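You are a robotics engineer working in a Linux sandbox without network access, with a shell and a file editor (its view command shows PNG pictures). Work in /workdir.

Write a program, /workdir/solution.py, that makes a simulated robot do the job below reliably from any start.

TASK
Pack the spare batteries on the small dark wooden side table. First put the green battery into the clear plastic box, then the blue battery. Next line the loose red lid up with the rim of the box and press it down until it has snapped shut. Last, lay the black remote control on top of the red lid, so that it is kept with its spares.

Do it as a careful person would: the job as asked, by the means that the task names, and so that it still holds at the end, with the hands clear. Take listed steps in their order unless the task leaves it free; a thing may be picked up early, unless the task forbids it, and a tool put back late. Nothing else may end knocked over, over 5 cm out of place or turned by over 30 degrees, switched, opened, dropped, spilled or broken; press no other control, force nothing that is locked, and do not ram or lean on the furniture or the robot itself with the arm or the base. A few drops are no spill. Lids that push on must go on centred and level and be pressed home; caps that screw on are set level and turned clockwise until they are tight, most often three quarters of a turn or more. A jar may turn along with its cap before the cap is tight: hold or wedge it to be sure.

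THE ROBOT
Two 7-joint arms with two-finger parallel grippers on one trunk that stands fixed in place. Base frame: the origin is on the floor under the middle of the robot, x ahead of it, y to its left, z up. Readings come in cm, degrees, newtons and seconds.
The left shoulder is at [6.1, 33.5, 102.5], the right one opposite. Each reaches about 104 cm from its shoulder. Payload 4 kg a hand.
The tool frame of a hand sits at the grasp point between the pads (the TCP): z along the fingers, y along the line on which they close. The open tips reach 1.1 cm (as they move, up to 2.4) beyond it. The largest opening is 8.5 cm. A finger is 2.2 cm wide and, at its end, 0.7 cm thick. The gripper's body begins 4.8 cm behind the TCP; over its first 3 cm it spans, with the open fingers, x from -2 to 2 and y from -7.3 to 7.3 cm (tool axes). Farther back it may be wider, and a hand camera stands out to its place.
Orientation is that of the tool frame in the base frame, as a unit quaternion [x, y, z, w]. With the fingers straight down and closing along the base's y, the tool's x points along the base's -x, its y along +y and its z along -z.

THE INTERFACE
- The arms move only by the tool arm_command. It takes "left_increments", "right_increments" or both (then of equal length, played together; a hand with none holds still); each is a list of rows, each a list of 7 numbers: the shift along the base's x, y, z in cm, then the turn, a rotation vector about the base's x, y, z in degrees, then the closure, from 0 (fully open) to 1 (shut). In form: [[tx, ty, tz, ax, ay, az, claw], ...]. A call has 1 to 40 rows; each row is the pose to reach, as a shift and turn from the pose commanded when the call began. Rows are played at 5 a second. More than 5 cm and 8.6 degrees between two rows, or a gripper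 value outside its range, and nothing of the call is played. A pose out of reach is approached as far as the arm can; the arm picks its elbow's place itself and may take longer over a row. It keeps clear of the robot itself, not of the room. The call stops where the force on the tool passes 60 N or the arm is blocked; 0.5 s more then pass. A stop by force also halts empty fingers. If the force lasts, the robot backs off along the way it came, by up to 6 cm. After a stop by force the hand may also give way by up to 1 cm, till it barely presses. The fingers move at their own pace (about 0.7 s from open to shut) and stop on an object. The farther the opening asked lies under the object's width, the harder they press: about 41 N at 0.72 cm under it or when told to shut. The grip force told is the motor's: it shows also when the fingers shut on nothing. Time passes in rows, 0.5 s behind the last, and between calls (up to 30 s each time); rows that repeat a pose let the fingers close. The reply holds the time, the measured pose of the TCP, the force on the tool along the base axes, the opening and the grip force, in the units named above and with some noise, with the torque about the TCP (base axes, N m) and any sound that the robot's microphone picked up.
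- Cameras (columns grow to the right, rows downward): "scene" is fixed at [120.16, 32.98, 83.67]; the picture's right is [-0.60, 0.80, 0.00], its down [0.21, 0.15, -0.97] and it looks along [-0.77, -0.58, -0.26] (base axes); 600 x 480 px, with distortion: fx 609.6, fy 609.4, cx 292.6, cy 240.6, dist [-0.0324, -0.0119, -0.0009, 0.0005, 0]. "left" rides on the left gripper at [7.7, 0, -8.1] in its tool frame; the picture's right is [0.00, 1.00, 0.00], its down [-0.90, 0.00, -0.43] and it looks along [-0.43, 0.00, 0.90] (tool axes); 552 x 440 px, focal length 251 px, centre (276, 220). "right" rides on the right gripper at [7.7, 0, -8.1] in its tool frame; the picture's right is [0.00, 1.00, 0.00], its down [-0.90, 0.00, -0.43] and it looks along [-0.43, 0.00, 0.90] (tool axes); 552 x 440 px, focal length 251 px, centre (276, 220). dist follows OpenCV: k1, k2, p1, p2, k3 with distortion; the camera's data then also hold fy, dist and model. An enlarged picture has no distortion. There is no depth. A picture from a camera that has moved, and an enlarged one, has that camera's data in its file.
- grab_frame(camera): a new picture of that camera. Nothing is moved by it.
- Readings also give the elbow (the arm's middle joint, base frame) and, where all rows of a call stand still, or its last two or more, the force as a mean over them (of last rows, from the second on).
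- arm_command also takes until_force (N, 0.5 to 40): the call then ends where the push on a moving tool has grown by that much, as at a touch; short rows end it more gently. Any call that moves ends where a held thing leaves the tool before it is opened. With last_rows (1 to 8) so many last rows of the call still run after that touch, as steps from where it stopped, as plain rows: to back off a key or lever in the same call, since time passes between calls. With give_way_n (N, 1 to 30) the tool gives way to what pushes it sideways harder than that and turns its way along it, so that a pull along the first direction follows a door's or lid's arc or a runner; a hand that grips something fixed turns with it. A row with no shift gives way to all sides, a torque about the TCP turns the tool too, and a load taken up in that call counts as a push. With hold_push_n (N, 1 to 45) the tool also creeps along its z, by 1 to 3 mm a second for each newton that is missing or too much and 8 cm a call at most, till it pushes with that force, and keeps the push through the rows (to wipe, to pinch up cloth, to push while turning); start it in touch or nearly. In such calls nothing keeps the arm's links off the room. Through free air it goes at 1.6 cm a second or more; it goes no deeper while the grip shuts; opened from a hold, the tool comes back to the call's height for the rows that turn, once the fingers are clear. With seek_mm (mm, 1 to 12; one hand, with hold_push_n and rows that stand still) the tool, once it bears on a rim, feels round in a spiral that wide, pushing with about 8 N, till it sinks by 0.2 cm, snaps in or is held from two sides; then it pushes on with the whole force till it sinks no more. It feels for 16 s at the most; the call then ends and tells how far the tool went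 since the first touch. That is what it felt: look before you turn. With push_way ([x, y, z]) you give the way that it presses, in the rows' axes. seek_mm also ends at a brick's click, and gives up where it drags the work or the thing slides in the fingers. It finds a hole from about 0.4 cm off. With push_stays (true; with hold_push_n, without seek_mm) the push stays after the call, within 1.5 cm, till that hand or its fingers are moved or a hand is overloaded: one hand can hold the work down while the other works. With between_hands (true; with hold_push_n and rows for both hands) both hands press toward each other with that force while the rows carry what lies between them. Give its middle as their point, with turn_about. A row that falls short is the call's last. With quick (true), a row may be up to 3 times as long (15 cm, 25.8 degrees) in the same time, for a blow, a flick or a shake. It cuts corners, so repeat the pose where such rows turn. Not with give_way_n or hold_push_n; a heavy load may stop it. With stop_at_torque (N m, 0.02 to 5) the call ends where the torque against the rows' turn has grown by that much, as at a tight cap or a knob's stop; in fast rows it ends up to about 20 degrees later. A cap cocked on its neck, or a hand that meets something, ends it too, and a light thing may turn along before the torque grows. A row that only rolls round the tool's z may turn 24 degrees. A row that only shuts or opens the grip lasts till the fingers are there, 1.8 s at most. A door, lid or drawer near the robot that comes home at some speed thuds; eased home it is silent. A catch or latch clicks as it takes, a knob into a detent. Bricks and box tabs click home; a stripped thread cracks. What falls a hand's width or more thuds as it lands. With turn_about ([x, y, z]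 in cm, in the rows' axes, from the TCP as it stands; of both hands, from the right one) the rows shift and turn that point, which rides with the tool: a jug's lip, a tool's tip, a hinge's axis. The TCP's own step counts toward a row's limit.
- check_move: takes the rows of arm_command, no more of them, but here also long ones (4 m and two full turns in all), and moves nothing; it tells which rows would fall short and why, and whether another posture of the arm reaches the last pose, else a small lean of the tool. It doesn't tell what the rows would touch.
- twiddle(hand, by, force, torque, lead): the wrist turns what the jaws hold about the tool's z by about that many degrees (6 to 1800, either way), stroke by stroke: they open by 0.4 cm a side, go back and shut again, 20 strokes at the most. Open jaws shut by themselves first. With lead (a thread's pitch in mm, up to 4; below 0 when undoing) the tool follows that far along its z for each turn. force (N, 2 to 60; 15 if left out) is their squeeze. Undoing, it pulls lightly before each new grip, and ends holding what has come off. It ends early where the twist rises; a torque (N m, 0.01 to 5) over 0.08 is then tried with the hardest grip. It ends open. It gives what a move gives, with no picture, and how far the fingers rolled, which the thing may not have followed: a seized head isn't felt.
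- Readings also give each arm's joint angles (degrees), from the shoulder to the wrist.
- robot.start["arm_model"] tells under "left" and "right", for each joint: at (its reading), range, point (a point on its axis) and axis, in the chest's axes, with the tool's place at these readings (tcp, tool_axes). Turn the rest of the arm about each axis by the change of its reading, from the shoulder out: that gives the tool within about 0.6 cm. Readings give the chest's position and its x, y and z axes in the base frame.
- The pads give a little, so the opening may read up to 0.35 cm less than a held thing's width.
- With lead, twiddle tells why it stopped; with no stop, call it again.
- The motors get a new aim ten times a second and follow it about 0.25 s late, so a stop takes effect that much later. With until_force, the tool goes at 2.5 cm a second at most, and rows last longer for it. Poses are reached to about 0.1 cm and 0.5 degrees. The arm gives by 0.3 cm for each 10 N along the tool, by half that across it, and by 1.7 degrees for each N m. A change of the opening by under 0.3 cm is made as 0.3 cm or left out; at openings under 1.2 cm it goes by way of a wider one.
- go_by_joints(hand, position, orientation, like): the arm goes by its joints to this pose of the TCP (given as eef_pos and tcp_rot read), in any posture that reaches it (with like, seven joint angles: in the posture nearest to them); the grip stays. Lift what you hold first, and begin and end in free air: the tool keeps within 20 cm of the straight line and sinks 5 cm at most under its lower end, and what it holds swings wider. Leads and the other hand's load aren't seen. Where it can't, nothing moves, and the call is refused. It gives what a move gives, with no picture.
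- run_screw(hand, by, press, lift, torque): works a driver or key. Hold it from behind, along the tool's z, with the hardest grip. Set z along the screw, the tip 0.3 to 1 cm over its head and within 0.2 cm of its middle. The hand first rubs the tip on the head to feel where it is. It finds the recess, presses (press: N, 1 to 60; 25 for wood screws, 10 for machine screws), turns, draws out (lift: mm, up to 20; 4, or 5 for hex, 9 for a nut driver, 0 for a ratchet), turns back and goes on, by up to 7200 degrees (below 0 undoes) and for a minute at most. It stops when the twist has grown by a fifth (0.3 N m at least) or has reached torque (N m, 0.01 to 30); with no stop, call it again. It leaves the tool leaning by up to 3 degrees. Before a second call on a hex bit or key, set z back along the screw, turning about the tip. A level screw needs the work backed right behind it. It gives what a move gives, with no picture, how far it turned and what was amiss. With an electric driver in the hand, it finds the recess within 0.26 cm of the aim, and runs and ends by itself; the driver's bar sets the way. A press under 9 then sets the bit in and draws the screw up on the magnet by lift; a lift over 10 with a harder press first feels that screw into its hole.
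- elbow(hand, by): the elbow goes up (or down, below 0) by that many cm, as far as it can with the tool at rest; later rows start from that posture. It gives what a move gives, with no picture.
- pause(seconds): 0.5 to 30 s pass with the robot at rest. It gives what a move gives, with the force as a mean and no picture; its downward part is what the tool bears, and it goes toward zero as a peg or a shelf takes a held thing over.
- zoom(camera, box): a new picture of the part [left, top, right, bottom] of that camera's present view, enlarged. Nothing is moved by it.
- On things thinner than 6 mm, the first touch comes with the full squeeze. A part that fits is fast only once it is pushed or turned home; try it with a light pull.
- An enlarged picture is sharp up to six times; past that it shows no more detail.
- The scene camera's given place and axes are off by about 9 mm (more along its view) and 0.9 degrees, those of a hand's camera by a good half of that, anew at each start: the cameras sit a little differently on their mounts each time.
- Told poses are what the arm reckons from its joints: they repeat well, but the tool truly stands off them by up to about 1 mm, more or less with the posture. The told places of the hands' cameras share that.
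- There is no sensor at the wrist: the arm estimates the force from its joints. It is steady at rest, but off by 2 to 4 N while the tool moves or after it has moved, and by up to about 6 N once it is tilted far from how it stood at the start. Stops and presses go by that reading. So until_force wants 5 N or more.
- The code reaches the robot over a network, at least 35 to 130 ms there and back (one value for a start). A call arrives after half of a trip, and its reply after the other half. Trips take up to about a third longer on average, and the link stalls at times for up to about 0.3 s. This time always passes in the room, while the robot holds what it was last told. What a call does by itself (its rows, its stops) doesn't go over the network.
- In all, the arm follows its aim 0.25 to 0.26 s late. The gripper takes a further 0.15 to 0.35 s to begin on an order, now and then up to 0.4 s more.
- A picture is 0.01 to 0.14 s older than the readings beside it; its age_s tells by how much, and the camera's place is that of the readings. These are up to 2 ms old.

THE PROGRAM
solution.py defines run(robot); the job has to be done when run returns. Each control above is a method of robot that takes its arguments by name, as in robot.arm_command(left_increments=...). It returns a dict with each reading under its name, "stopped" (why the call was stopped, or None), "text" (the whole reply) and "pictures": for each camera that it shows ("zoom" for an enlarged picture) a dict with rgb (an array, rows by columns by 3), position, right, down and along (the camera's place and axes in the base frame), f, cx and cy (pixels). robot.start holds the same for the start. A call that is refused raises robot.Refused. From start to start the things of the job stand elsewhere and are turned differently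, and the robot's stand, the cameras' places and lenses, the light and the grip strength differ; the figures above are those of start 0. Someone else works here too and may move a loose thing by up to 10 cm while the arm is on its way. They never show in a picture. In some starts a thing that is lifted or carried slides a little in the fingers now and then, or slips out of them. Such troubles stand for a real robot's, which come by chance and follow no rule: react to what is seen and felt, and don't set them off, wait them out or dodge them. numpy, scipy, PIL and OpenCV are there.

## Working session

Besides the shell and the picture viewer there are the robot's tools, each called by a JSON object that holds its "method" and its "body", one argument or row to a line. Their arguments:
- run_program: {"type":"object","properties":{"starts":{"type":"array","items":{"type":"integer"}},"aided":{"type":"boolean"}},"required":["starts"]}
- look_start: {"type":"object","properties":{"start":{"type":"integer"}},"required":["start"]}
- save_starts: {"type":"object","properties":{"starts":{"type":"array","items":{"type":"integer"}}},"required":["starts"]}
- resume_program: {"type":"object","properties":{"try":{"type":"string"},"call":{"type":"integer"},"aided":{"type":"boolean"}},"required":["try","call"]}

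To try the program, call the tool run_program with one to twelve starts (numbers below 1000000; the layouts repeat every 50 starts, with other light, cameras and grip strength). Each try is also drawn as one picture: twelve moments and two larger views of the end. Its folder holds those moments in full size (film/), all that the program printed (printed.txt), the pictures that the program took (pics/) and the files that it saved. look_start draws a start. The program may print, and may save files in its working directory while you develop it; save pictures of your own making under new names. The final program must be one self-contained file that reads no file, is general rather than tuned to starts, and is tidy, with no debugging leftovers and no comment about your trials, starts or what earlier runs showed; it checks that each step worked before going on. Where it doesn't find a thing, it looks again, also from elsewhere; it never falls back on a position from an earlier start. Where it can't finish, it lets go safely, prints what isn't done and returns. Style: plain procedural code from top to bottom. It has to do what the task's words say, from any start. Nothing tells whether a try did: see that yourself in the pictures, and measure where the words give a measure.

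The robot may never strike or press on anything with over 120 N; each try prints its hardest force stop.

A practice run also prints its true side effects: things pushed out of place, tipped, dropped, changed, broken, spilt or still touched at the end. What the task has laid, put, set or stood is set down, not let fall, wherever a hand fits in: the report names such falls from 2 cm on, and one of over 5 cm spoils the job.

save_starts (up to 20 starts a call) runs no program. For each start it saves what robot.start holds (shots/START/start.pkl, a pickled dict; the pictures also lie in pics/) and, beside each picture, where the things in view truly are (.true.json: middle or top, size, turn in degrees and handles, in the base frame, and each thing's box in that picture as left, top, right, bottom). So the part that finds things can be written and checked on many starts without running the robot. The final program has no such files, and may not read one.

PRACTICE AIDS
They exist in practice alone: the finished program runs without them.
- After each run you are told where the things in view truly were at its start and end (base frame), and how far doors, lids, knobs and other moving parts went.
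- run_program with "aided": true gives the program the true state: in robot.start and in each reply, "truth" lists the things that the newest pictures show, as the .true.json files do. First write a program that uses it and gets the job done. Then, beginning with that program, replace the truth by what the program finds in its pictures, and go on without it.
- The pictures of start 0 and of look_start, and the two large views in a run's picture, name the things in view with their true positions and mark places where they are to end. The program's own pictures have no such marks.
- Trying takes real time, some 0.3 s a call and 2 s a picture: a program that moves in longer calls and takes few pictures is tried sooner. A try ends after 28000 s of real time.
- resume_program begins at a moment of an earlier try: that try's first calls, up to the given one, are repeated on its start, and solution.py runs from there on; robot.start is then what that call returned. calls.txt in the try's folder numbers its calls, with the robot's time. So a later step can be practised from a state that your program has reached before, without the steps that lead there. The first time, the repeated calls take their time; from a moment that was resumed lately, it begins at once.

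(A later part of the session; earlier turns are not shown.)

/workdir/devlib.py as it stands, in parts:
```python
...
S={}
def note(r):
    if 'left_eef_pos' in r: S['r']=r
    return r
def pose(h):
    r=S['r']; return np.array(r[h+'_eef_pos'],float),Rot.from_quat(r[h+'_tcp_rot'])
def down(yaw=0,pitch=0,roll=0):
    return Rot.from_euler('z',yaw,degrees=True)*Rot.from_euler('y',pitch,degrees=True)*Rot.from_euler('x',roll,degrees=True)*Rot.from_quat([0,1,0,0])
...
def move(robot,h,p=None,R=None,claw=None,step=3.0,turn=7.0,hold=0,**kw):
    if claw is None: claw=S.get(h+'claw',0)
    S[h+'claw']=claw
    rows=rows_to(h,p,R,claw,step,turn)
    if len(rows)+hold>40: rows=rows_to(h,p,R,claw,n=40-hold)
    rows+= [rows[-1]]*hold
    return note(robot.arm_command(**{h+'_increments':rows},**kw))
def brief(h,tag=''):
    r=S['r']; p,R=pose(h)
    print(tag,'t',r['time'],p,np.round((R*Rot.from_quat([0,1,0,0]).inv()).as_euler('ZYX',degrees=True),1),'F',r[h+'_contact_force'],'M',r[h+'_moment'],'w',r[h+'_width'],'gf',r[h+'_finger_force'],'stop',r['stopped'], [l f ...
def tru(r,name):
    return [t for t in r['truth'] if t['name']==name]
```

View /workdir/pics/z.png

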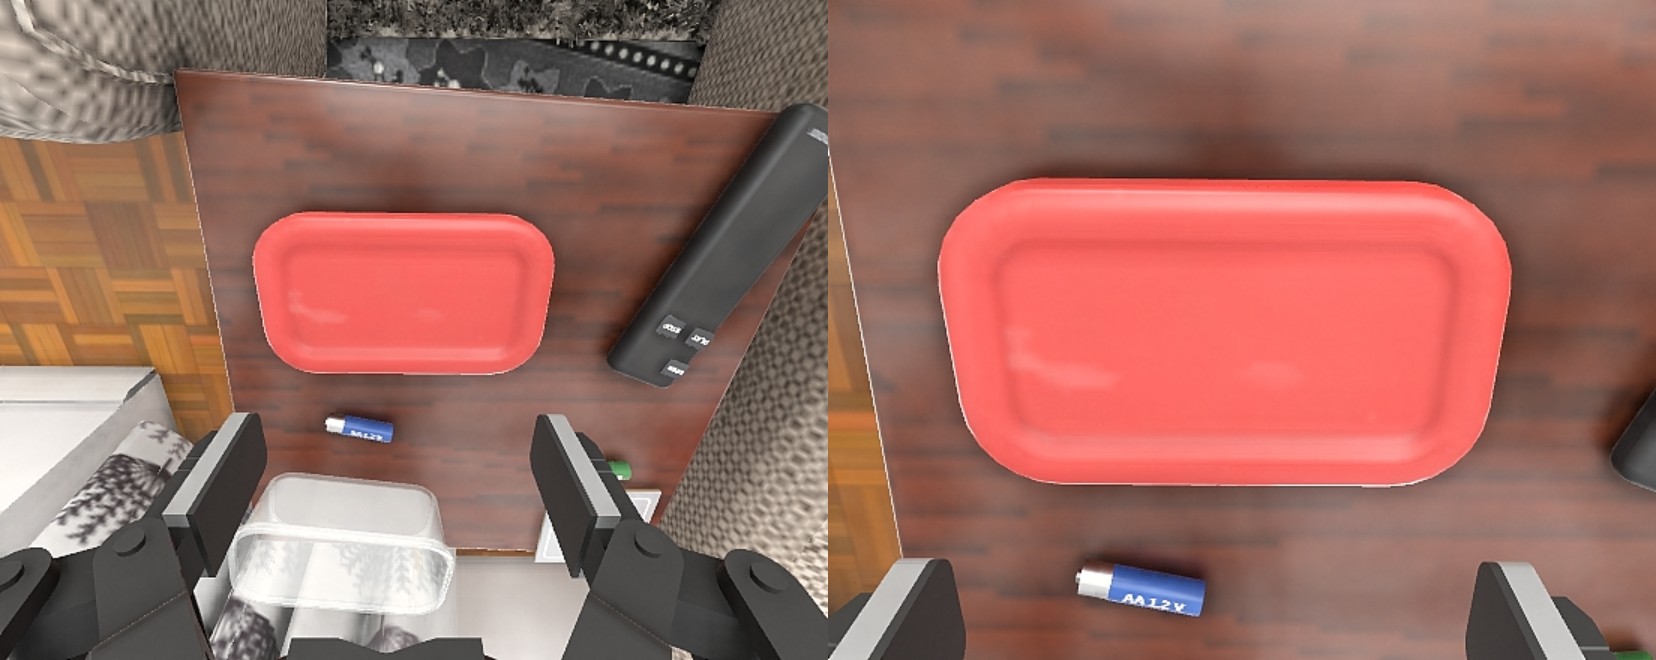

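View /workdir/runs/004_start0/film.png

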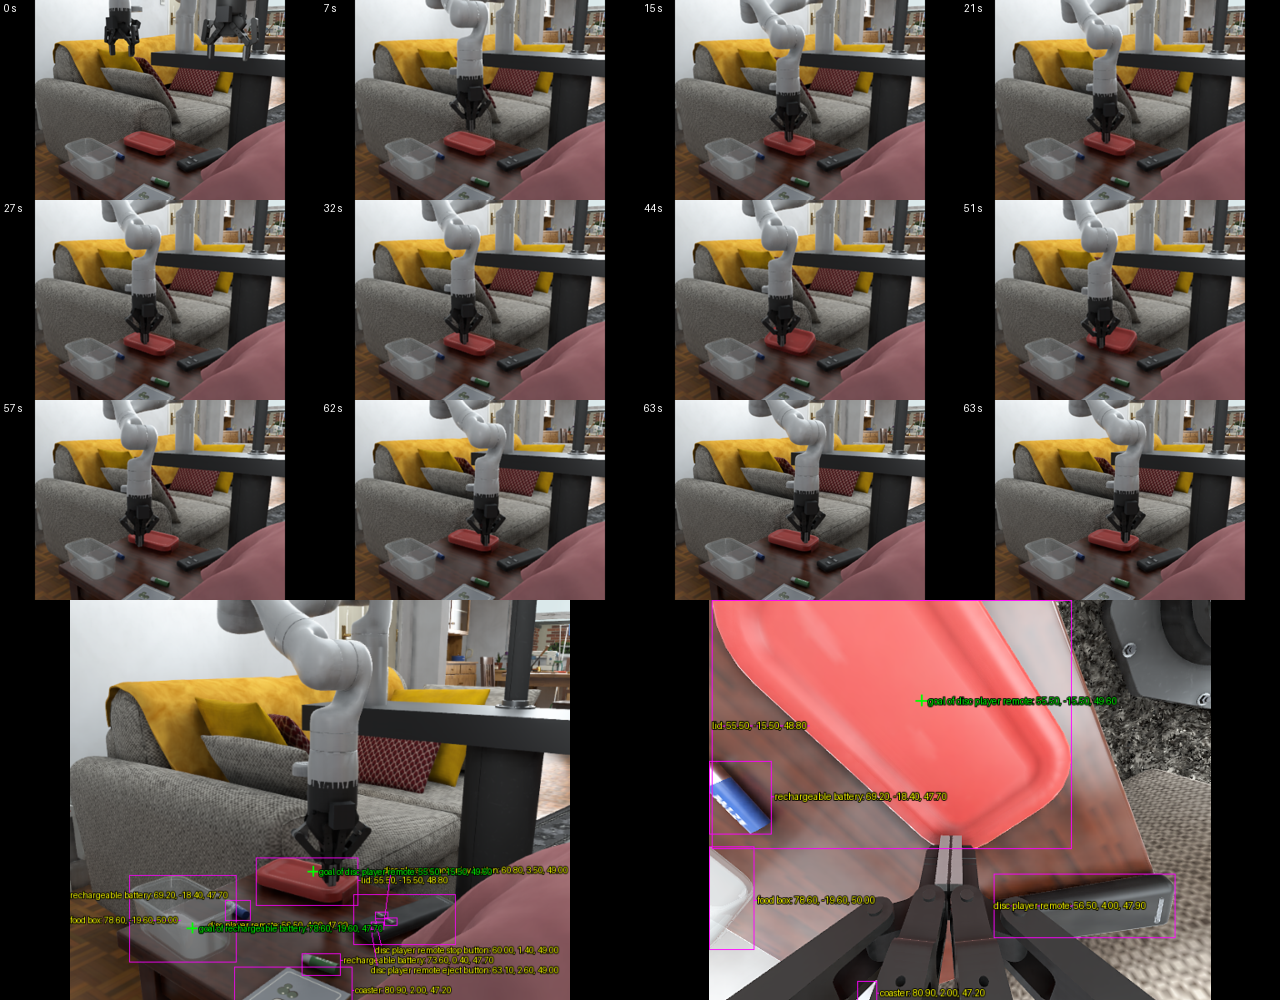

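```bash
cd /workdir; cat >> devlib.py <<'E'
def claw_for(w): return float(np.clip(1-w/8.53,0,1))
def T(name):
    t=tru(S['r'],name)
    return [(a['centre'],a['yaw'],a['tilt'],a['foot_top_z']) for a in t]
def zoom_at(robot,cam,P,size,pic=None):
    pic=pic or robot.start['pictures'][cam]
    d=np.array(P,float)-pic['position']; z=d@pic['along']
    u=pic['cx']+pic['f']*(d@pic['right'])/z; v=pic['cy']+pic['f']*(d@pic['down'])/z
    r=size*pic['f']/z/2
    H,W=pic['rgb'].shape[:2]
    u=np.clip(u,r,W-r); v=np.clip(v,r*.8,H-r*.8)
    return robot.zoom(camera=cam,box=[int(u-r),int(v-r*.8),int(u+r),int(v+r*.8)])['pictures']['zoom']
E
cat > exp.py <<'E'
def run(robot):
    note(robot.start); h='right'
    move(robot,'left',[45,30,85])
    move(robot,h,[65.5,-8,55],down(-90),1); brief(h)
    for w in (0,1.5,3,5):
        move(robot,h,[65.5,-8,50.5],claw=claw_for(w),hold=3)
        r=move(robot,h,[65.5,-8,48],step=0.1,until_force=5); brief(h,f'table {w}')
    move(robot,h,[65.5,-8,55],claw=claw_for(3))
    move(robot,h,[58.4+4.2,-15,53],down(-90)); brief(h)
    move(robot,h,[58.4+4.2,-15,51.72],step=0.3,hold=1); brief(h); print(T('lid'))
    zoom_at(robot,'scene',[60,-15,50],22)
    move(robot,h,claw=1,hold=5); brief(h,'shut'); print(T('lid'))
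    zoom_at(robot,'scene',[60,-15,50],22)
    move(robot,h,[58.4+4.2,-15,56],step=0.5); brief(h,'lift'); print(T('lid'))
    zoom_at(robot,'scene',[60,-15,52],22)
    robot.grab_frame(camera=h)
    move(robot,h,[58.4+4.2,-15,62],down(-135)); brief(h,'lift'); print(T('lid'))
    note(robot.pause(seconds=10)); brief(h,'wait');print(T('lid'))
    zoom_at(robot,'scene',[60,-15,58],22)
E
cat devlib.py exp.py > solution.py
cat > sheet.py <<'E'
import cv2,glob,sys,numpy as np
run=sys.argv[1]; pat=sys.argv[2] if len(sys.argv)>2 else '*'
cols=int(sys.argv[3]) if len(sys.argv)>3 else 3
d=glob.glob(f'runs/{run}_*')[0]
f=[a for a in sorted(glob.glob(f'{d}/pics/{pat}.png')) if '/000_' not in a]
if len(sys.argv)>4: f=eval('f['+sys.argv[4]+']')
W=1650//cols; H=int(W*.8)
ims=[]
for a in f:
    im=cv2.resize(cv2.imread(a),(W,H),interpolation=cv2.INTER_AREA); cv2.putText(im,a.split('/')[-1][:-4],(5,18),0,0.55,(0,255,0),2); ims.append(im)
while len(ims)%cols: ims.append(ims[0]*0)
cv2.imwrite('pics/z.png',np.vstack([np.hstack(ims[i:i+cols]) for i in range(0,len(ims),cols)]))
E
```

```text
(no output)
```

{"method": "run_program", "body": {
  "starts": [0],
  "aided": true
}}

```text
start 0: the program ran to its end; ended at 49 s after 22 calls; force stops 0; side effects: food box/cap is still touched; picture: runs/005_start0/film.png
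truly, at the start (base frame, cm): rechargeable battery middle [73.6, 0.4, 47.7], turned 5.0 degrees; food box middle [78.6, -19.6, 50.0], turned 82.0 degrees; rechargeable battery middle [69.2, -18.4, 47.7], turned -13.0 degrees; disc player remote middle [56.5, 4.0, 47.9], turned -111.0 degrees; lid middle [58.4, -15.0, 48.8], turned -90.0 degrees; disc player remote play button middle [60.8, 3.5, 49.0], slid to -0.0 (shut 0.0, open 0.2); disc player remote stop button middle [60.0, 1.4, 49.0], slid to -0.0 (shut 0.0, open 0.2); disc player remote eject button middle [63.1, 2.6, 49.0], slid to -0.0 (shut 0.0, open 0.2); coaster middle [80.9, 2.0, 47.2], turned -90.0 degrees; grey cushion middle [22.1, -48.0, 52.3]
truly, at the end (base frame, cm): rechargeable battery middle [73.6, 0.4, 47.7], turned 5.0 degrees; food box middle [78.6, -19.6, 50.0], turned 82.0 degrees; rechargeable battery middle [69.2, -18.4, 47.7], turned -13.0 degrees; disc player remote middle [56.5, 4.0, 47.9], turned -111.0 degrees; lid middle [59.2, -12.4, 58.7], turned -134.0 degrees; disc player remote stop button middle [60.0, 1.4, 49.0], slid to -0.0 (shut 0.0, open 0.2); disc player remote eject button middle [63.1, 2.6, 49.0], slid to -0.0 (shut 0.0, open 0.2); disc player remote play button middle [60.8, 3.5, 49.0], slid to -0.0 (shut 0.0, open 0.2); coaster middle [80.9, 2.0, 47.2], turned -90.0 degrees
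truly, parts that move: disc player remote play button slides from 0 (shut) to 2 (open) mm: -0 at the start, -0 to -0 on the way, -0 at the end; disc player remote stop button slides from 0 (shut) to 2 (open) mm: -0 at the start, -0 to -0 on the way, -0 at the end; disc player remote eject button slides from 0 (shut) to 2 (open) mm: -0 at the start, -0 to -0 on the way, -0 at the end
 t 5.5 [65.54 -8.01 54.98] [-90.    0.   -0.2] F [-0.7, 0.4, 0.4] M [0.11, -0.31, -0.14] w 0.0 gf 33.1 stop None []
table 0 t 10.8 [65.49 -7.98 49.4 ] [-89.8   0.2   0. ] F [-0.8, 0.5, 0.5] M [0.13, -0.09, 0.16] w 0.0 gf 33.7 stop stopped in row 16 (right hand): the force on the tool changed by as much as was asked; the commanded pose now lies on the row's line, as far along as the tool got []
table 1.5 t 16.0 [65.5  -8.03 49.42] [-89.8   0.1  -0.1] F [-1.5, 0.8, -0.6] M [-0.16, -0.4, -0.04] w 1.49 gf 0.0 stop stopped in row 15 (right hand): the force on the tool changed by as much as was asked; the commanded pose now lies on the row's line, as far along as the tool got []
table 3 t 21.0 [65.53 -7.99 49.35] [-89.8   0.2   0. ] F [-2.0, -0.2, -0.4] M [0.03, -0.33, -0.03] w 3.01 gf 0.0 stop stopped in row 15 (right hand): the force on the tool changed by as much as was asked; the commanded pose now lies on the row's line, as far along as the tool got []
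table 5 t 26.8 [65.49 -7.99 49.09] [-89.8   0.2   0. ] F [-1.1, 2.2, -0.3] M [-0.17, -0.16, 0.03] w 4.99 gf 0.1 stop stopped in row 19 (right hand): the force on the tool changed by as much as was asked; the commanded pose now lies on the row's line, as far along as the tool got []
 t 29.4 [ 62.61 -14.94  52.98] [-89.8   0.2   0.1] F [-0.3, 0.3, 0.0] M [0.1, -0.13, -0.06] w 3.01 gf 0.1 stop None []
 t 31.2 [ 62.62 -15.02  51.73] [-89.8   0.2   0. ] F [-0.1, 0.9, -0.8] M [-0.12, -0.05, 0.04] w 3.01 gf 0.1 stop None []
[([57.8, -15.5, 48.8], -89.0, 0, [48.0, 49.7])]
shut t 33.5 [ 62.61 -15.02  51.72] [-90.3   0.    0. ] F [0.0, 0.6, -0.8] M [-0.18, -0.02, -0.07] w 1.21 gf 40.9 stop None []
[([58.3, -15.5, 48.9], -90.0, 1, [48.0, 49.8])]
lift t 36.0 [ 62.61 -14.98  56.02] [-90.3   0.2  -0. ] F [-0.9, 0.7, -1.0] M [0.08, -0.24, -0.16] w 1.21 gf 40.5 stop None []
[([58.3, -15.4, 53.2], -90.0, 1, [52.3, 54.1])]
lift t 38.1 [ 62.6  -15.06  62.02] [-1.346e+02 -1.000e-01  1.000e-01] F [-0.6, 1.7, -1.4] M [-0.35, -0.16, -0.2] w 1.21 gf 40.9 stop None []
[([59.2, -12.4, 58.8], -135.0, 2, [57.7, 59.8])]
wait t 48.7 [ 62.6  -15.07  61.98] [-1.345e+02 -3.000e-01  1.000e-01] F [-0.7, 1.5, -1.3] M [-0.31, -0.2, -0.22] w 1.15 gf 41.0 stop None []
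[([59.2, -12.4, 58.7], -134.0, 2, [57.7, 59.8])]
```

```bash
cd /workdir; cut -c1-200 runs/005_start0/printed.txt; python3 sheet.py 005
```

```text
 t 5.5 [65.54 -8.01 54.98] [-90.    0.   -0.2] F [-0.7, 0.4, 0.4] M [0.11, -0.31, -0.14] w 0.0 gf 33.1 stop None []
table 0 t 10.8 [65.49 -7.98 49.4 ] [-89.8   0.2   0. ] F [-0.8, 0.5, 0.5] M [0.13, -0.09, 0.16] w 0.0 gf 33.7 stop stopped in row 16 (right hand): the force on the tool changed by as much as was asked
table 1.5 t 16.0 [65.5  -8.03 49.42] [-89.8   0.1  -0.1] F [-1.5, 0.8, -0.6] M [-0.16, -0.4, -0.04] w 1.49 gf 0.0 stop stopped in row 15 (right hand): the force on the tool changed by as much as was a
table 3 t 21.0 [65.53 -7.99 49.35] [-89.8   0.2   0. ] F [-2.0, -0.2, -0.4] M [0.03, -0.33, -0.03] w 3.01 gf 0.0 stop stopped in row 15 (right hand): the force on the tool changed by as much as was as
table 5 t 26.8 [65.49 -7.99 49.09] [-89.8   0.2   0. ] F [-1.1, 2.2, -0.3] M [-0.17, -0.16, 0.03] w 4.99 gf 0.1 stop stopped in row 19 (right hand): the force on the tool changed by as much as was ask
 t 29.4 [ 62.61 -14.94  52.98] [-89.8   0.2   0.1] F [-0.3, 0.3, 0.0] M [0.1, -0.13, -0.06] w 3.01 gf 0.1 stop None []
 t 31.2 [ 62.62 -15.02  51.73] [-89.8   0.2   0. ] F [-0.1, 0.9, -0.8] M [-0.12, -0.05, 0.04] w 3.01 gf 0.1 stop None []
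[([57.8, -15.5, 48.8], -89.0, 0, [48.0, 49.7])]
shut t 33.5 [ 62.61 -15.02  51.72] [-90.3   0.    0. ] F [0.0, 0.6, -0.8] M [-0.18, -0.02, -0.07] w 1.21 gf 40.9 stop None []
[([58.3, -15.5, 48.9], -90.0, 1, [48.0, 49.8])]
lift t 36.0 [ 62.61 -14.98  56.02] [-90.3   0.2  -0. ] F [-0.9, 0.7, -1.0] M [0.08, -0.24, -0.16] w 1.21 gf 40.5 stop None []
[([58.3, -15.4, 53.2], -90.0, 1, [52.3, 54.1])]
lift t 38.1 [ 62.6  -15.06  62.02] [-1.346e+02 -1.000e-01  1.000e-01] F [-0.6, 1.7, -1.4] M [-0.35, -0.16, -0.2] w 1.21 gf 40.9 stop None []
[([59.2, -12.4, 58.8], -135.0, 2, [57.7, 59.8])]
wait t 48.7 [ 62.6  -15.07  61.98] [-1.345e+02 -3.000e-01  1.000e-01] F [-0.7, 1.5, -1.3] M [-0.31, -0.2, -0.22] w 1.15 gf 41.0 stop None []
[([59.2, -12.4, 58.7], -134.0, 2, [57.7, 59.8])]
```

View /workdir/pics/z.png

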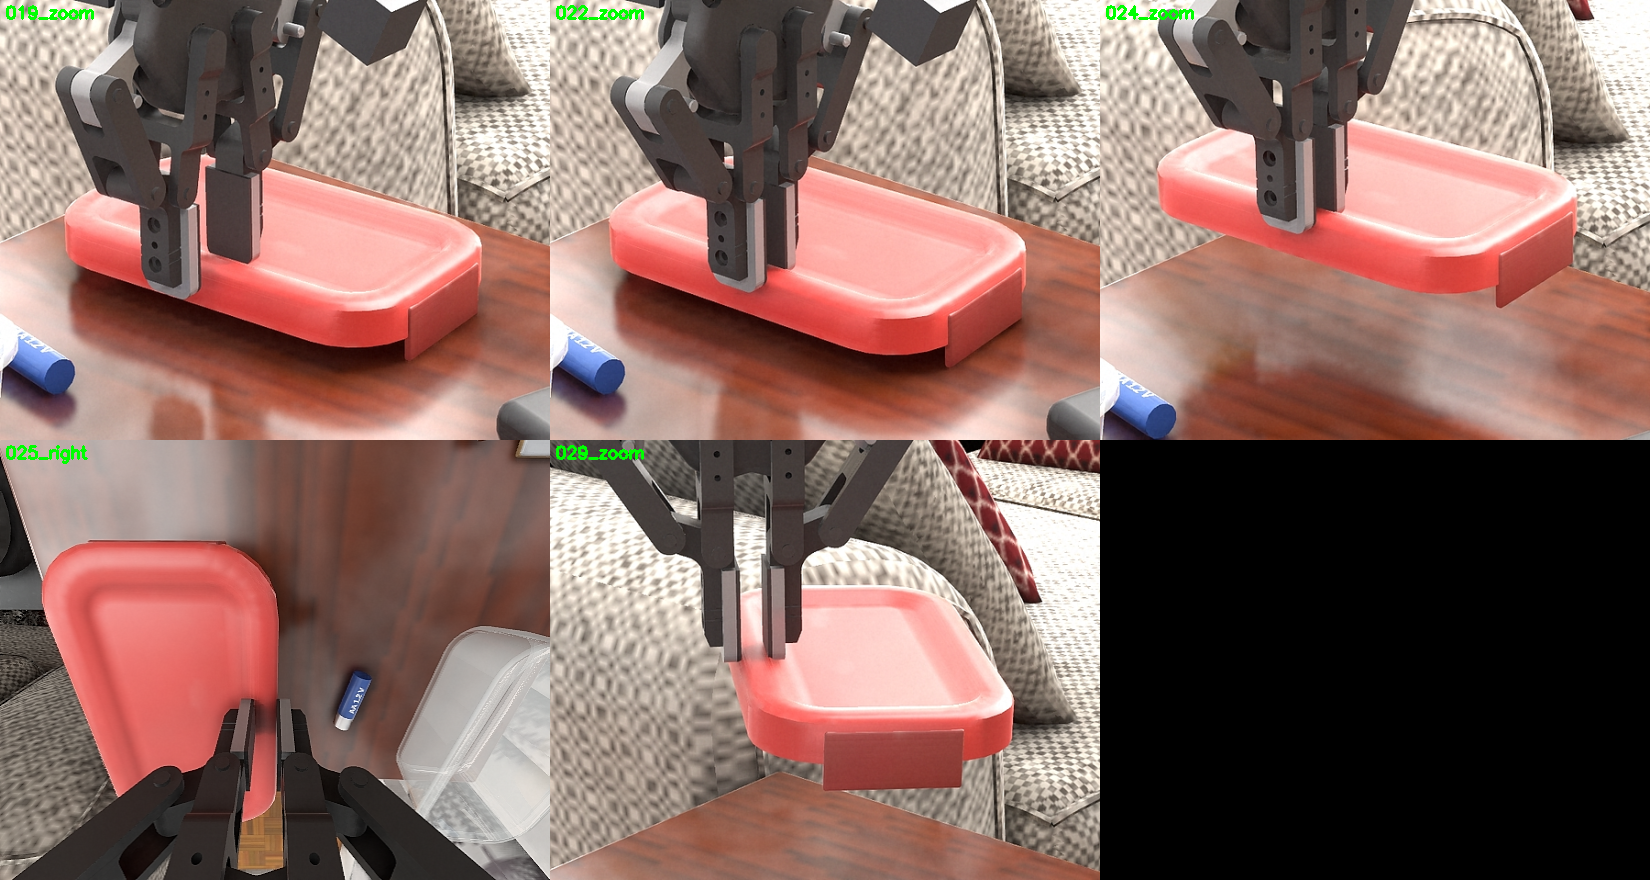

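```bash
cd /workdir; cat >> devlib.py <<'E'
def ax(yaw): return np.array([np.cos(np.radians(yaw)),np.sin(np.radians(yaw)),0])
def extra():
    return [l for l in S['r']['text'].split('\n') if not l.startswith(('left_','right_','chest','time','right joints','left joints'))]
def brief(h,tag=''):
    r=S['r']; p,R=pose(h)
    np.set_printoptions(suppress=True)
    print(tag,'t',r['time'],p,np.round((R*Rot.from_quat([0,1,0,0]).inv()).as_euler('ZYX',degrees=True),1),'F',r[h+'_contact_force'],'M',r[h+'_moment'],'w',r[h+'_width'],'gf',r[h+'_finger_force'],[e[:150] for e in extra()])
def TT(): print('      lid',T('lid'),'box',T('food box'))
E
cat > exp.py <<'E'
def run(robot):
    note(robot.start); h='right'
    move(robot,'left',[45,30,85])
    move(robot,h,[58.4+4.2,-15,53],down(-90),claw_for(3)); brief(h)
    move(robot,h,[58.4+4.2,-15,51.70],step=0.3,hold=1); brief(h); TT()
    move(robot,h,claw=1,hold=5); brief(h,'shut'); TT()
    move(robot,h,[58.4+4.2,-15,60],step=1.5); brief(h,'lift'); TT()
    c=np.array([78.6,-19.6,0])
    p=c+4.3*ax(-8)
    move(robot,h,p+[0,0,60],down(-98)); brief(h,'over'); TT()
    zoom_at(robot,'scene',[78.6,-19.6,53],24)
    robot.grab_frame(camera=h)
    for z in (58,57.3,57,56.7,56.4,56.1):
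        move(robot,h,p+[0,0,z],step=0.3,until_force=5,hold=0); brief(h,'down'); TT()
        if S['r']['stopped']: break
    zoom_at(robot,'scene',[78.6,-19.6,53],24)
    move(robot,h,claw=claw_for(2.5),hold=3); brief(h,'open'); TT()
    move(robot,h,p+[0,0,59]);  TT()
    zoom_at(robot,'scene',[78.6,-19.6,53],24)
    move(robot,h,c+[0,0,58],claw=1,hold=2)
    move(robot,h,c+[0,0,55],step=0.1,until_force=5); brief(h,'touch'); TT()
    for i in range(8):
        move(robot,h,pose(h)[0]+[0,0,-0.25],step=0.1,hold=3); brief(h,'press'); TT()
        if S['r'][h+'_contact_force'][2]>45 or S['r']['stopped']: break
    move(robot,h,c+[0,0,60]); TT()
    zoom_at(robot,'scene',[78.6,-19.6,53],24)
E
cat devlib.py exp.py > solution.py
```

```text
(no output)
```

{"method": "run_program", "body": {
  "starts": [0],
  "aided": true
}}

```text
start 0: the program ran to its end; ended at 49 s after 30 calls; force stops 0; side effects: none; picture: runs/006_start0/film.png
truly, at the start (base frame, cm): rechargeable battery middle [73.6, 0.4, 47.7], turned 5.0 degrees; food box middle [78.6, -19.6, 50.0], turned 82.0 degrees; rechargeable battery middle [69.2, -18.4, 47.7], turned -13.0 degrees; disc player remote middle [56.5, 4.0, 47.9], turned -111.0 degrees; lid middle [58.4, -15.0, 48.8], turned -90.0 degrees; disc player remote play button middle [60.8, 3.5, 49.0], slid to -0.0 (shut 0.0, open 0.2); disc player remote stop button middle [60.0, 1.4, 49.0], slid to -0.0 (shut 0.0, open 0.2); disc player remote eject button middle [63.1, 2.6, 49.0], slid to -0.0 (shut 0.0, open 0.2); coaster middle [80.9, 2.0, 47.2], turned -90.0 degrees; grey cushion middle [22.1, -48.0, 52.3]
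truly, at the end (base frame, cm): rechargeable battery middle [73.6, 0.4, 47.7], turned 5.0 degrees; food box middle [78.6, -19.6, 50.0], turned 82.0 degrees; rechargeable battery middle [68.2, -18.2, 47.7], turned -9.0 degrees; disc player remote middle [56.5, 4.0, 47.9], turned -111.0 degrees; lid middle [72.6, -18.9, 51.2], turned -98.0 degrees; coaster middle [80.9, 2.0, 47.2], turned -90.0 degrees; disc player remote eject button middle [63.1, 2.6, 49.0], slid to -0.0 (shut 0.0, open 0.2); disc player remote stop button middle [60.0, 1.4, 49.0], slid to -0.0 (shut 0.0, open 0.2); disc player remote play button middle [60.8, 3.5, 49.0], slid to -0.0 (shut 0.0, open 0.2)
truly, parts that move: disc player remote play button slides from 0 (shut) to 2 (open) mm: -0 at the start, -0 to -0 on the way, -0 at the end; disc player remote stop button slides from 0 (shut) to 2 (open) mm: -0 at the start, -0 to -0 on the way, -0 at the end; disc player remote eject button slides from 0 (shut) to 2 (open) mm: -0 at the start, -0 to -0 on the way, -0 at the end
, -18.9, 51.2], -98.0, 47, [47.0, 55.5])] box [([78.6, -19.6, 50.0], 82.0, 0, [47.0, 53.1])]
      lid [([72.6, -18.9, 51.2], -98.0, 47, [47.0, 55.5])] box [([78.6, -19.6, 50.0], 82.0, 0, [47.0, 53.1])]
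touch t 30.8 [ 78.33 -19.62  55.75] [-96.    0.6   3.3] F [0.1, 1.8, -1.8] M [-0.25, 0.0, 0.02] w 0.0 gf 32.9 ['right hand out of reach, approached as far as the arm can: row 25 (row 25: joint 4 at its end (1 is at the shoulder); short by 0.3 cm and 1.0 degrees)']
      lid [([72.6, -18.9, 51.2], -98.0, 47, [47.0, 55.5])] box [([78.6, -19.6, 50.0], 82.0, 0, [47.0, 53.1])]
press t 32.5 [ 78.31 -19.62  55.55] [-96.    0.8   3.2] F [-0.8, 0.5, -0.7] M [-0.21, -0.2, -0.04] w 0.0 gf 33.2 []
      lid [([72.6, -18.9, 51.2], -98.0, 47, [47.0, 55.5])] box [([78.6, -19.6, 50.0], 82.0, 0, [47.0, 53.1])]
press t 34.3 [ 78.26 -19.62  55.28] [-96.    0.7   3.3] F [-0.9, 1.6, -0.4] M [-0.31, -0.12, -0.14] w 0.0 gf 33.5 []
      lid [([72.6, -18.9, 51.2], -98.0, 47, [47.0, 55.5])] box [([78.6, -19.6, 50.0], 82.0, 0, [47.0, 53.1])]
press t 36.2 [ 78.24 -19.62  55.08] [-96.    0.7   3.3] F [-1.3, 1.0, -1.5] M [-0.16, -0.21, -0.06] w 0.0 gf 33.2 []
      lid [([72.6, -18.9, 51.2], -98.0, 47, [47.0, 55.5])] box [([78.6, -19.6, 50.0], 82.0, 0, [47.0, 53.1])]
press t 38.2 [ 78.22 -19.63  54.81] [-96.    0.7   3.4] F [0.1, 0.7, -0.6] M [-0.11, -0.04, -0.14] w 0.0 gf 32.7 []
      lid [([72.6, -18.9, 51.2], -98.0, 47, [47.0, 55.5])] box [([78.6, -19.6, 50.0], 82.0, 0, [47.0, 53.1])]
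press t 40.3 [ 78.19 -19.65  54.55] [-96.    0.7   3.4] F [-0.4, 0.9, -1.0] M [-0.13, -0.02, -0.03] w 0.0 gf 33.7 []
      lid [([72.6, -18.9, 51.2], -98.0, 47, [47.0, 55.5])] box [([78.6, -19.6, 50.0], 82.0, 0, [47.0, 53.1])]
press t 42.5 [ 78.16 -19.66  54.37] [-96.    0.7   3.5] F [-0.2, 0.9, -0.4] M [-0.13, -0.06, -0.08] w 0.0 gf 33.0 []
      lid [([72.6, -18.9, 51.2], -98.0, 47, [47.0, 55.5])] box [([78.6, -19.6, 50.0], 82.0, 0, [47.0, 53.1])]
press t 44.7 [ 78.15 -19.67  54.06] [-96.    0.8   3.6] F [-0.2, 0.9, -0.7] M [-0.1, -0.16, -0.11] w 0.0 gf 32.6 []
      lid [([72.6, -18.9, 51.2], -98.0, 47, [47.0, 55.5])] box [([78.6, -19.6, 50.0], 82.0, 0, [47.0, 53.1])]
press t 47.1 [ 78.11 -19.7   53.88] [-96.    0.8   3.6] F [-0.4, 1.1, 0.8] M [-0.13, -0.14, -0.21] w 0.0 gf 32.9 []
      lid [([72.6, -18.9, 51.2], -98.0, 47, [47.0, 55.5])] box [([78.6, -19.6, 50.0], 82.0, 0, [47.0, 53.1])]
      lid [([72.6, -18.9, 51.2], -98.0, 47, [47.0, 55.5])] box [([78.6, -19.6, 50.0], 82.0, 0, [47.0, 53.1])]
```

```bash
cd /workdir; cut -c1-300 runs/006_start0/printed.txt; python3 sheet.py 006
```

```text
 t 5.6 [ 62.65 -15.    52.98] [-89.8  -0.2  -0. ] F [-1.0, 0.3, -0.3] M [0.11, -0.34, -0.14] w 3.04 gf 0.0 []
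 t 7.4 [ 62.55 -15.04  51.7 ] [-89.8  -0.1   0.1] F [-0.5, 0.7, -0.6] M [0.18, -0.22, 0.13] w 3.04 gf 0.0 []
      lid [([58.4, -15.0, 48.8], -90.0, 0, [48.0, 49.7])] box [([78.6, -19.6, 50.0], 82.0, 0, [47.0, 53.1])]
shut t 9.8 [ 62.55 -15.03  51.73] [-89.8  -0.2  -0. ] F [0.2, 1.3, 0.2] M [0.03, -0.15, 0.14] w 1.21 gf 40.6 []
      lid [([58.3, -15.0, 48.8], -90.0, 0, [48.0, 49.7])] box [([78.6, -19.6, 50.0], 82.0, 0, [47.0, 53.1])]
lift t 11.6 [ 62.62 -14.96  59.99] [-89.8  -0.1   0.1] F [-0.8, 0.2, -0.9] M [0.09, -0.15, -0.08] w 1.21 gf 41.3 []
      lid [([58.3, -14.9, 57.1], -90.0, 0, [56.3, 58.0])] box [([78.6, -19.6, 50.0], 82.0, 0, [47.0, 53.1])]
over t 14.0 [ 77.31 -18.78  59.97] [-96.    0.    0.3] F [-1.0, 0.8, -1.4] M [-0.11, -0.29, 0.07] w 1.21 gf 40.4 ['right hand out of reach, approached as far as the arm can: row 6 (row 6: joint 4 at its end (1 is at the shoulder); short by 2.7 cm and 1.0 degrees)']
      lid [([73.1, -18.3, 57.1], -96.0, 0, [56.2, 57.9])] box [([78.6, -19.6, 50.0], 82.0, 0, [47.0, 53.1])]
down t 15.5 [ 77.63 -19.    59.94] [-96.    0.3   0.7] F [-0.4, 1.5, -1.4] M [-0.24, -0.25, -0.14] w 1.21 gf 40.8 ['right hand out of reach, approached as far as the arm can: row 3 (row 3: joint 4 at its end (1 is at the shoulder); short by 0.5 cm and 0.0 degrees)']
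      lid [([73.4, -18.5, 57.0], -96.0, 1, [56.0, 57.9])] box [([78.6, -19.6, 50.0], 82.0, 0, [47.0, 53.1])]
down t 16.5 [ 77.71 -19.07  59.76] [-96.    0.4   0.8] F [-0.4, 1.3, -0.8] M [-0.17, -0.17, -0.13] w 1.21 gf 40.4 ['right hand out of reach, approached as far as the arm can: row 2 (row 2: joint 4 at its end (1 is at the shoulder); short by 0.4 cm and 0.0 degrees)']
      lid [([73.5, -18.6, 56.8], -96.0, 1, [55.8, 57.8])] box [([78.6, -19.6, 50.0], 82.0, 0, [47.0, 53.1])]
down t 17.4 [ 77.91 -19.24  59.59] [-96.    0.5   1.2] F [-1.2, 0.3, -1.5] M [-0.1, -0.26, -0.08] w 1.21 gf 41.2 ['right hand out of reach, approached as far as the arm can: row 2 (row 2: joint 4 at its end (1 is at the shoulder); short by 0.4 cm and 0.0 degrees)']
      lid [([73.7, -18.7, 56.6], -96.0, 1, [55.6, 57.6])] box [([78.6, -19.6, 50.0], 82.0, 0, [47.0, 53.1])]
down t 18.7 [ 78.12 -19.41  59.34] [-96.    0.5   1.7] F [-1.0, 0.4, -1.4] M [-0.09, -0.19, -0.09] w 1.21 gf 40.9 ['right hand out of reach, approached as far as the arm can: row 3 (row 3: joint 4 at its end (1 is at the shoulder); short by 0.5 cm and 0.0 degrees)']
      lid [([74.0, -18.9, 56.3], -96.0, 2, [55.3, 57.4])] box [([78.6, -19.6, 50.0], 82.0, 0, [47.0, 53.1])]
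down t 19.7 [ 78.27 -19.46  59.22] [-96.    0.5   1.8] F [-1.5, -0.5, -1.8] M [0.07, -0.3, -0.01] w 1.21 gf 40.6 ['right hand out of reach, approached as far as the arm can: row 2 (row 2: joint 4 at its end (1 is at the shoulder); short by 0.4 cm and 0.0 degrees)']
      lid [([74.1, -19.0, 56.2], -96.0, 2, [55.1, 57.2])] box [([78.6, -19.6, 50.0], 82.0, 0, [47.0, 53.1])]
down t 21.0 [ 78.56 -19.56  58.98] [-96.    0.8   2.4] F [-1.1, 0.2, -0.5] M [-0.02, -0.23, -0.06] w 1.21 gf 40.7 ['right hand out of reach, approached as far as the arm can: row 3 (row 3: joint 4 at its end (1 is at the shoulder); short by 0.5 cm and 0.0 degrees)']
      lid [([74.4, -19.1, 55.9], -96.0, 2, [54.7, 57.1])] box [([78.6, -19.6, 50.0], 82.0, 0, [47.0, 53.1])]
open t 22.8 [ 78.55 -19.58  58.94] [-96.    0.9   2.4] F [-0.9, 0.4, -0.8] M [-0.02, -0.14, -0.06] w 2.48 gf 0.0 []
      lid [([72.6, -18.9, 51.2], -98.0, 47, [47.0, 55.5])] box [([78.6, -19.6, 50.0], 82.0, 0, [47.0, 53.1])]
      lid [([72.6, -18.9, 51.2], -98.0, 47, [47.0, 55.5])] box [([78.6, -19.6, 50.0], 82.0, 0, [47.0, 53.1])]
touch t 30.8 [ 78.33 -19.62  55.75] [-96.    0.6   3.3] F [0.1, 1.8, -1.8] M [-0.25, 0.0, 0.02] w 0.0 gf 32.9 ['right hand out of reach, approached as far as the arm can: row 25 (row 25: joint 4 at its end (1 is at the shoulder); short by 0.3 cm and 1.0 degrees)']
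      lid [([72.6, -18.9, 51.2], -98.0, 47, [47.0, 55.5])] box [([78.6, -19.6, 50.0], 82.0, 0, [47.0, 53.1])]
press t 32.5 [ 78.31 -19.62  55.55] [-96.    0.8   3.2] F [-0.8, 0.5, -0.7] M [-0.21, -0.2, -0.04] w 0.0 gf 33.2 []
      lid [([72.6, -18.9, 51.2], -98.0, 47, [47.0, 55.5])] box [([78.6, -19.6, 50.0], 82.0, 0, [47.0, 53.1])]
press t 34.3 [ 78.26 -19.62  55.28] [-96.    0.7   3.3] F [-0.9, 1.6, -0.4] M [-0.31, -0.12, -0.14] w 0.0 gf 33.5 []
      lid [([72.6, -18.9, 51.2], -98.0, 47, [47.0, 55.5])] box [([78.6, -19.6, 50.0], 82.0, 0, [47.0, 53.1])]
press t 36.2 [ 78.24 -19.62  55.08] [-96.    0.7   3.3] F [-1.3, 1.0, -1.5] M [-0.16, -0.21, -0.06] w 0.0 gf 33.2 []
      lid [([72.6, -18.9, 51.2], -98.0, 47, [47.0, 55.5])] box [([78.6, -19.6, 50.0], 82.0, 0, [47.0, 53.1])]
press t 38.2 [ 78.22 -19.63  54.81] [-96.    0.7   3.4] F [0.1, 0.7, -0.6] M [-0.11, -0.04, -0.14] w 0.0 gf 32.7 []
      lid [([72.6, -18.9, 51.2], -98.0, 47, [47.0, 55.5])] box [([78.6, -19.6, 50.0], 82.0, 0, [47.0, 53.1])]
press t 40.3 [ 78.19 -19.65  54.55] [-96.    0.7   3.4] F [-0.4, 0.9, -1.0] M [-0.13, -0.02, -0.03] w 0.0 gf 33.7 []
      lid [([72.6, -18.9, 51.2], -98.0, 47, [47.0, 55.5])] box [([78.6, -19.6, 50.0], 82.0, 0, [47.0, 53.1])]
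press t 42.5 [ 78.16 -19.66  54.37] [-96.    0.7   3.5] F [-0.2, 0.9, -0.4] M [-0.13, -0.06, -0.08] w 0.0 gf 33.0 []
      lid [([72.6, -18.9, 51.2], -98.0, 47, [47.0, 55.5])] box [([78.6, -19.6, 50.0], 82.0, 0, [47.0, 53.1])]
press t 44.7 [ 78.15 -19.67  54.06] [-96.    0.8   3.6] F [-0.2, 0.9, -0.7] M [-0.1, -0.16, -0.11] w 0.0 gf 32.6 []
      lid [([72.6, -18.9, 51.2], -98.0, 47, [47.0, 55.5])] box [([78.6, -19.6, 50.0], 82.0, 0, [47.0, 53.1])]
press t 47.1 [ 78.11 -19.7   53.88] [-96.    0.8   3.6] F [-0.4, 1.1, 0.8] M [-0.13, -0.14, -0.21] w 0.0 gf 32.9 []
      lid [([72.6, -18.9, 51.2], -98.0, 47, [47.0, 55.5])] box [([78.6, -19.6, 50.0], 82.0, 0, [47.0, 53.1])]
      lid [([72.6, -18.9, 51.2], -98.0, 47, [47.0, 55.5])] box [([78.6, -19.6, 50.0], 82.0, 0, [47.0, 53.1])]
```

View /workdir/pics/z.png

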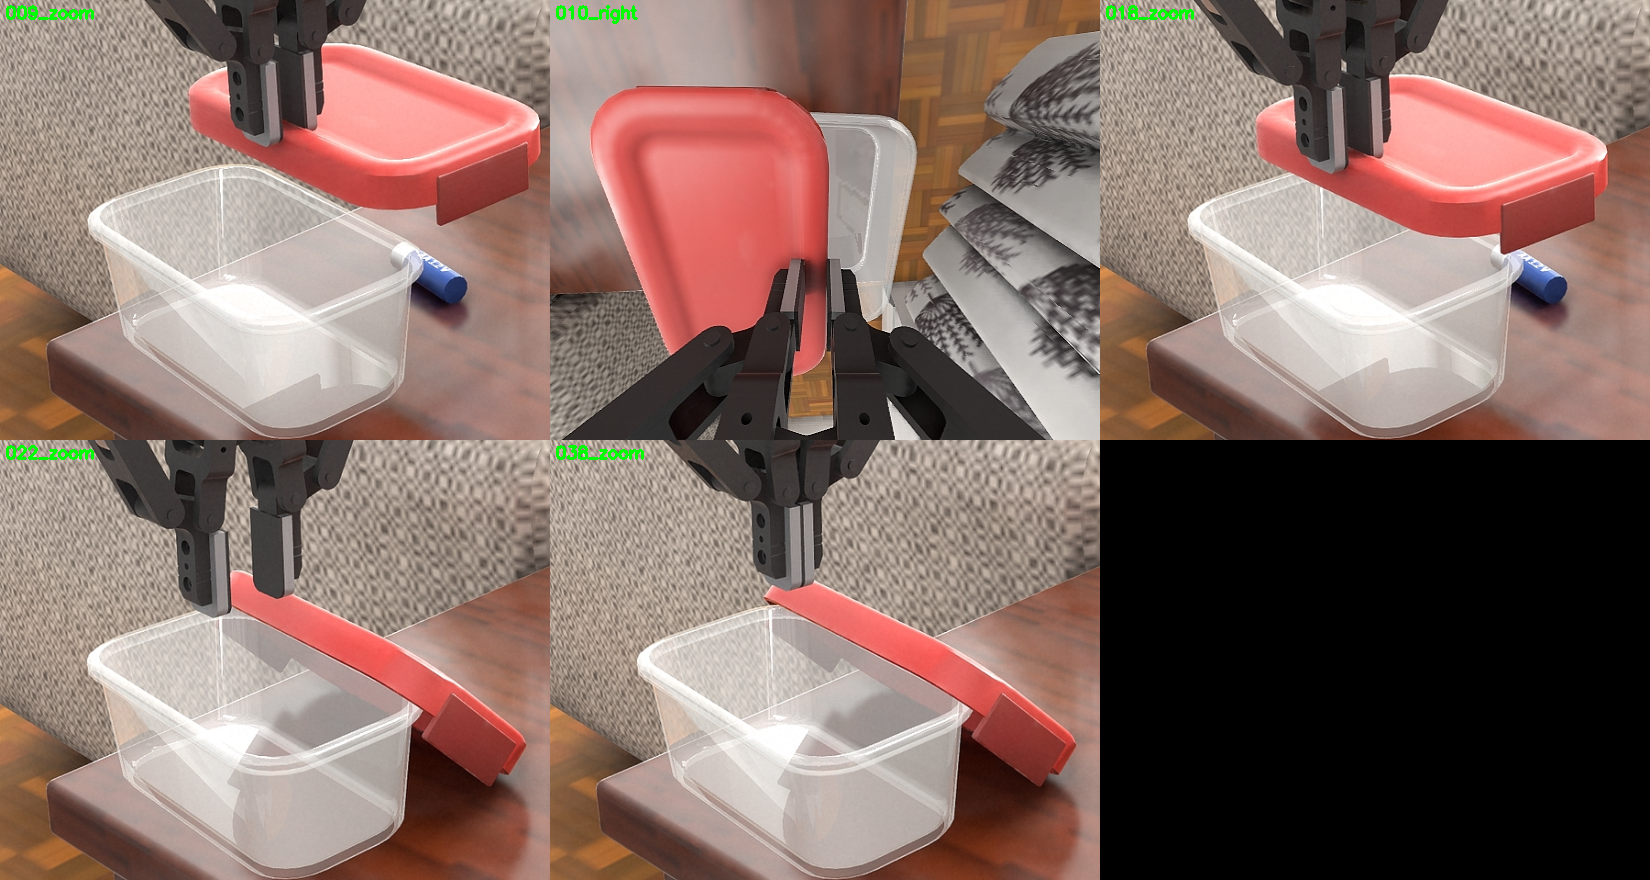

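```bash
cd /workdir; cat > exp.py <<'E'
def run(robot):
    note(robot.start); h='right'
    move(robot,'left',[45,30,85])
    L=np.array(T('lid')[0][0])*[1,1,0]; c=np.array(T('food box')[0][0])*[1,1,0]; by=T('food box')[0][1]
    g=L+[-4.3,0,0]
    move(robot,h,g+[0,0,70],down(-90),claw_for(3)); brief(h)
    move(robot,h,g+[0,0,53],down(-90),claw_for(3)); brief(h)
    move(robot,h,g+[0,0,51.70],step=0.3,hold=1); brief(h); TT()
    move(robot,h,claw=1,hold=5); brief(h,'shut'); TT()
    move(robot,h,g+[0,0,60],step=1.5); brief(h,'lift'); TT()
    p=c-4.28*ax(by-90)
    move(robot,h,p+[0,0,59],down(by-180)); brief(h,'over'); TT()
    zoom_at(robot,'scene',c+[0,0,53],24)
    robot.grab_frame(camera=h)
    for z in (57.3,57,56.7,56.4,56.1,55.8):
        move(robot,h,p+[0,0,z],step=0.3,until_force=5,hold=0); brief(h,'down'); TT()
        if S['r']['stopped']: break
    zoom_at(robot,'scene',c+[0,0,53],24)
    move(robot,h,claw=claw_for(2.5),hold=3); brief(h,'open'); TT()
    move(robot,h,p+[0,0,59]);  TT()
    zoom_at(robot,'scene',c+[0,0,53],24)
    move(robot,h,c+[0,0,58],claw=1,hold=2)
    move(robot,h,c+[0,0,55],step=0.1,until_force=5); brief(h,'touch'); TT()
    for i in range(8):
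        move(robot,h,pose(h)[0]+[0,0,-0.25],step=0.1,hold=3); brief(h,'press'); TT()
        if S['r'][h+'_contact_force'][2]>45 or S['r']['stopped']: break
    move(robot,h,c+[0,0,60]); TT()
    zoom_at(robot,'scene',c+[0,0,53],24)
E
cat devlib.py exp.py > solution.py
```

```text
(no output)
```

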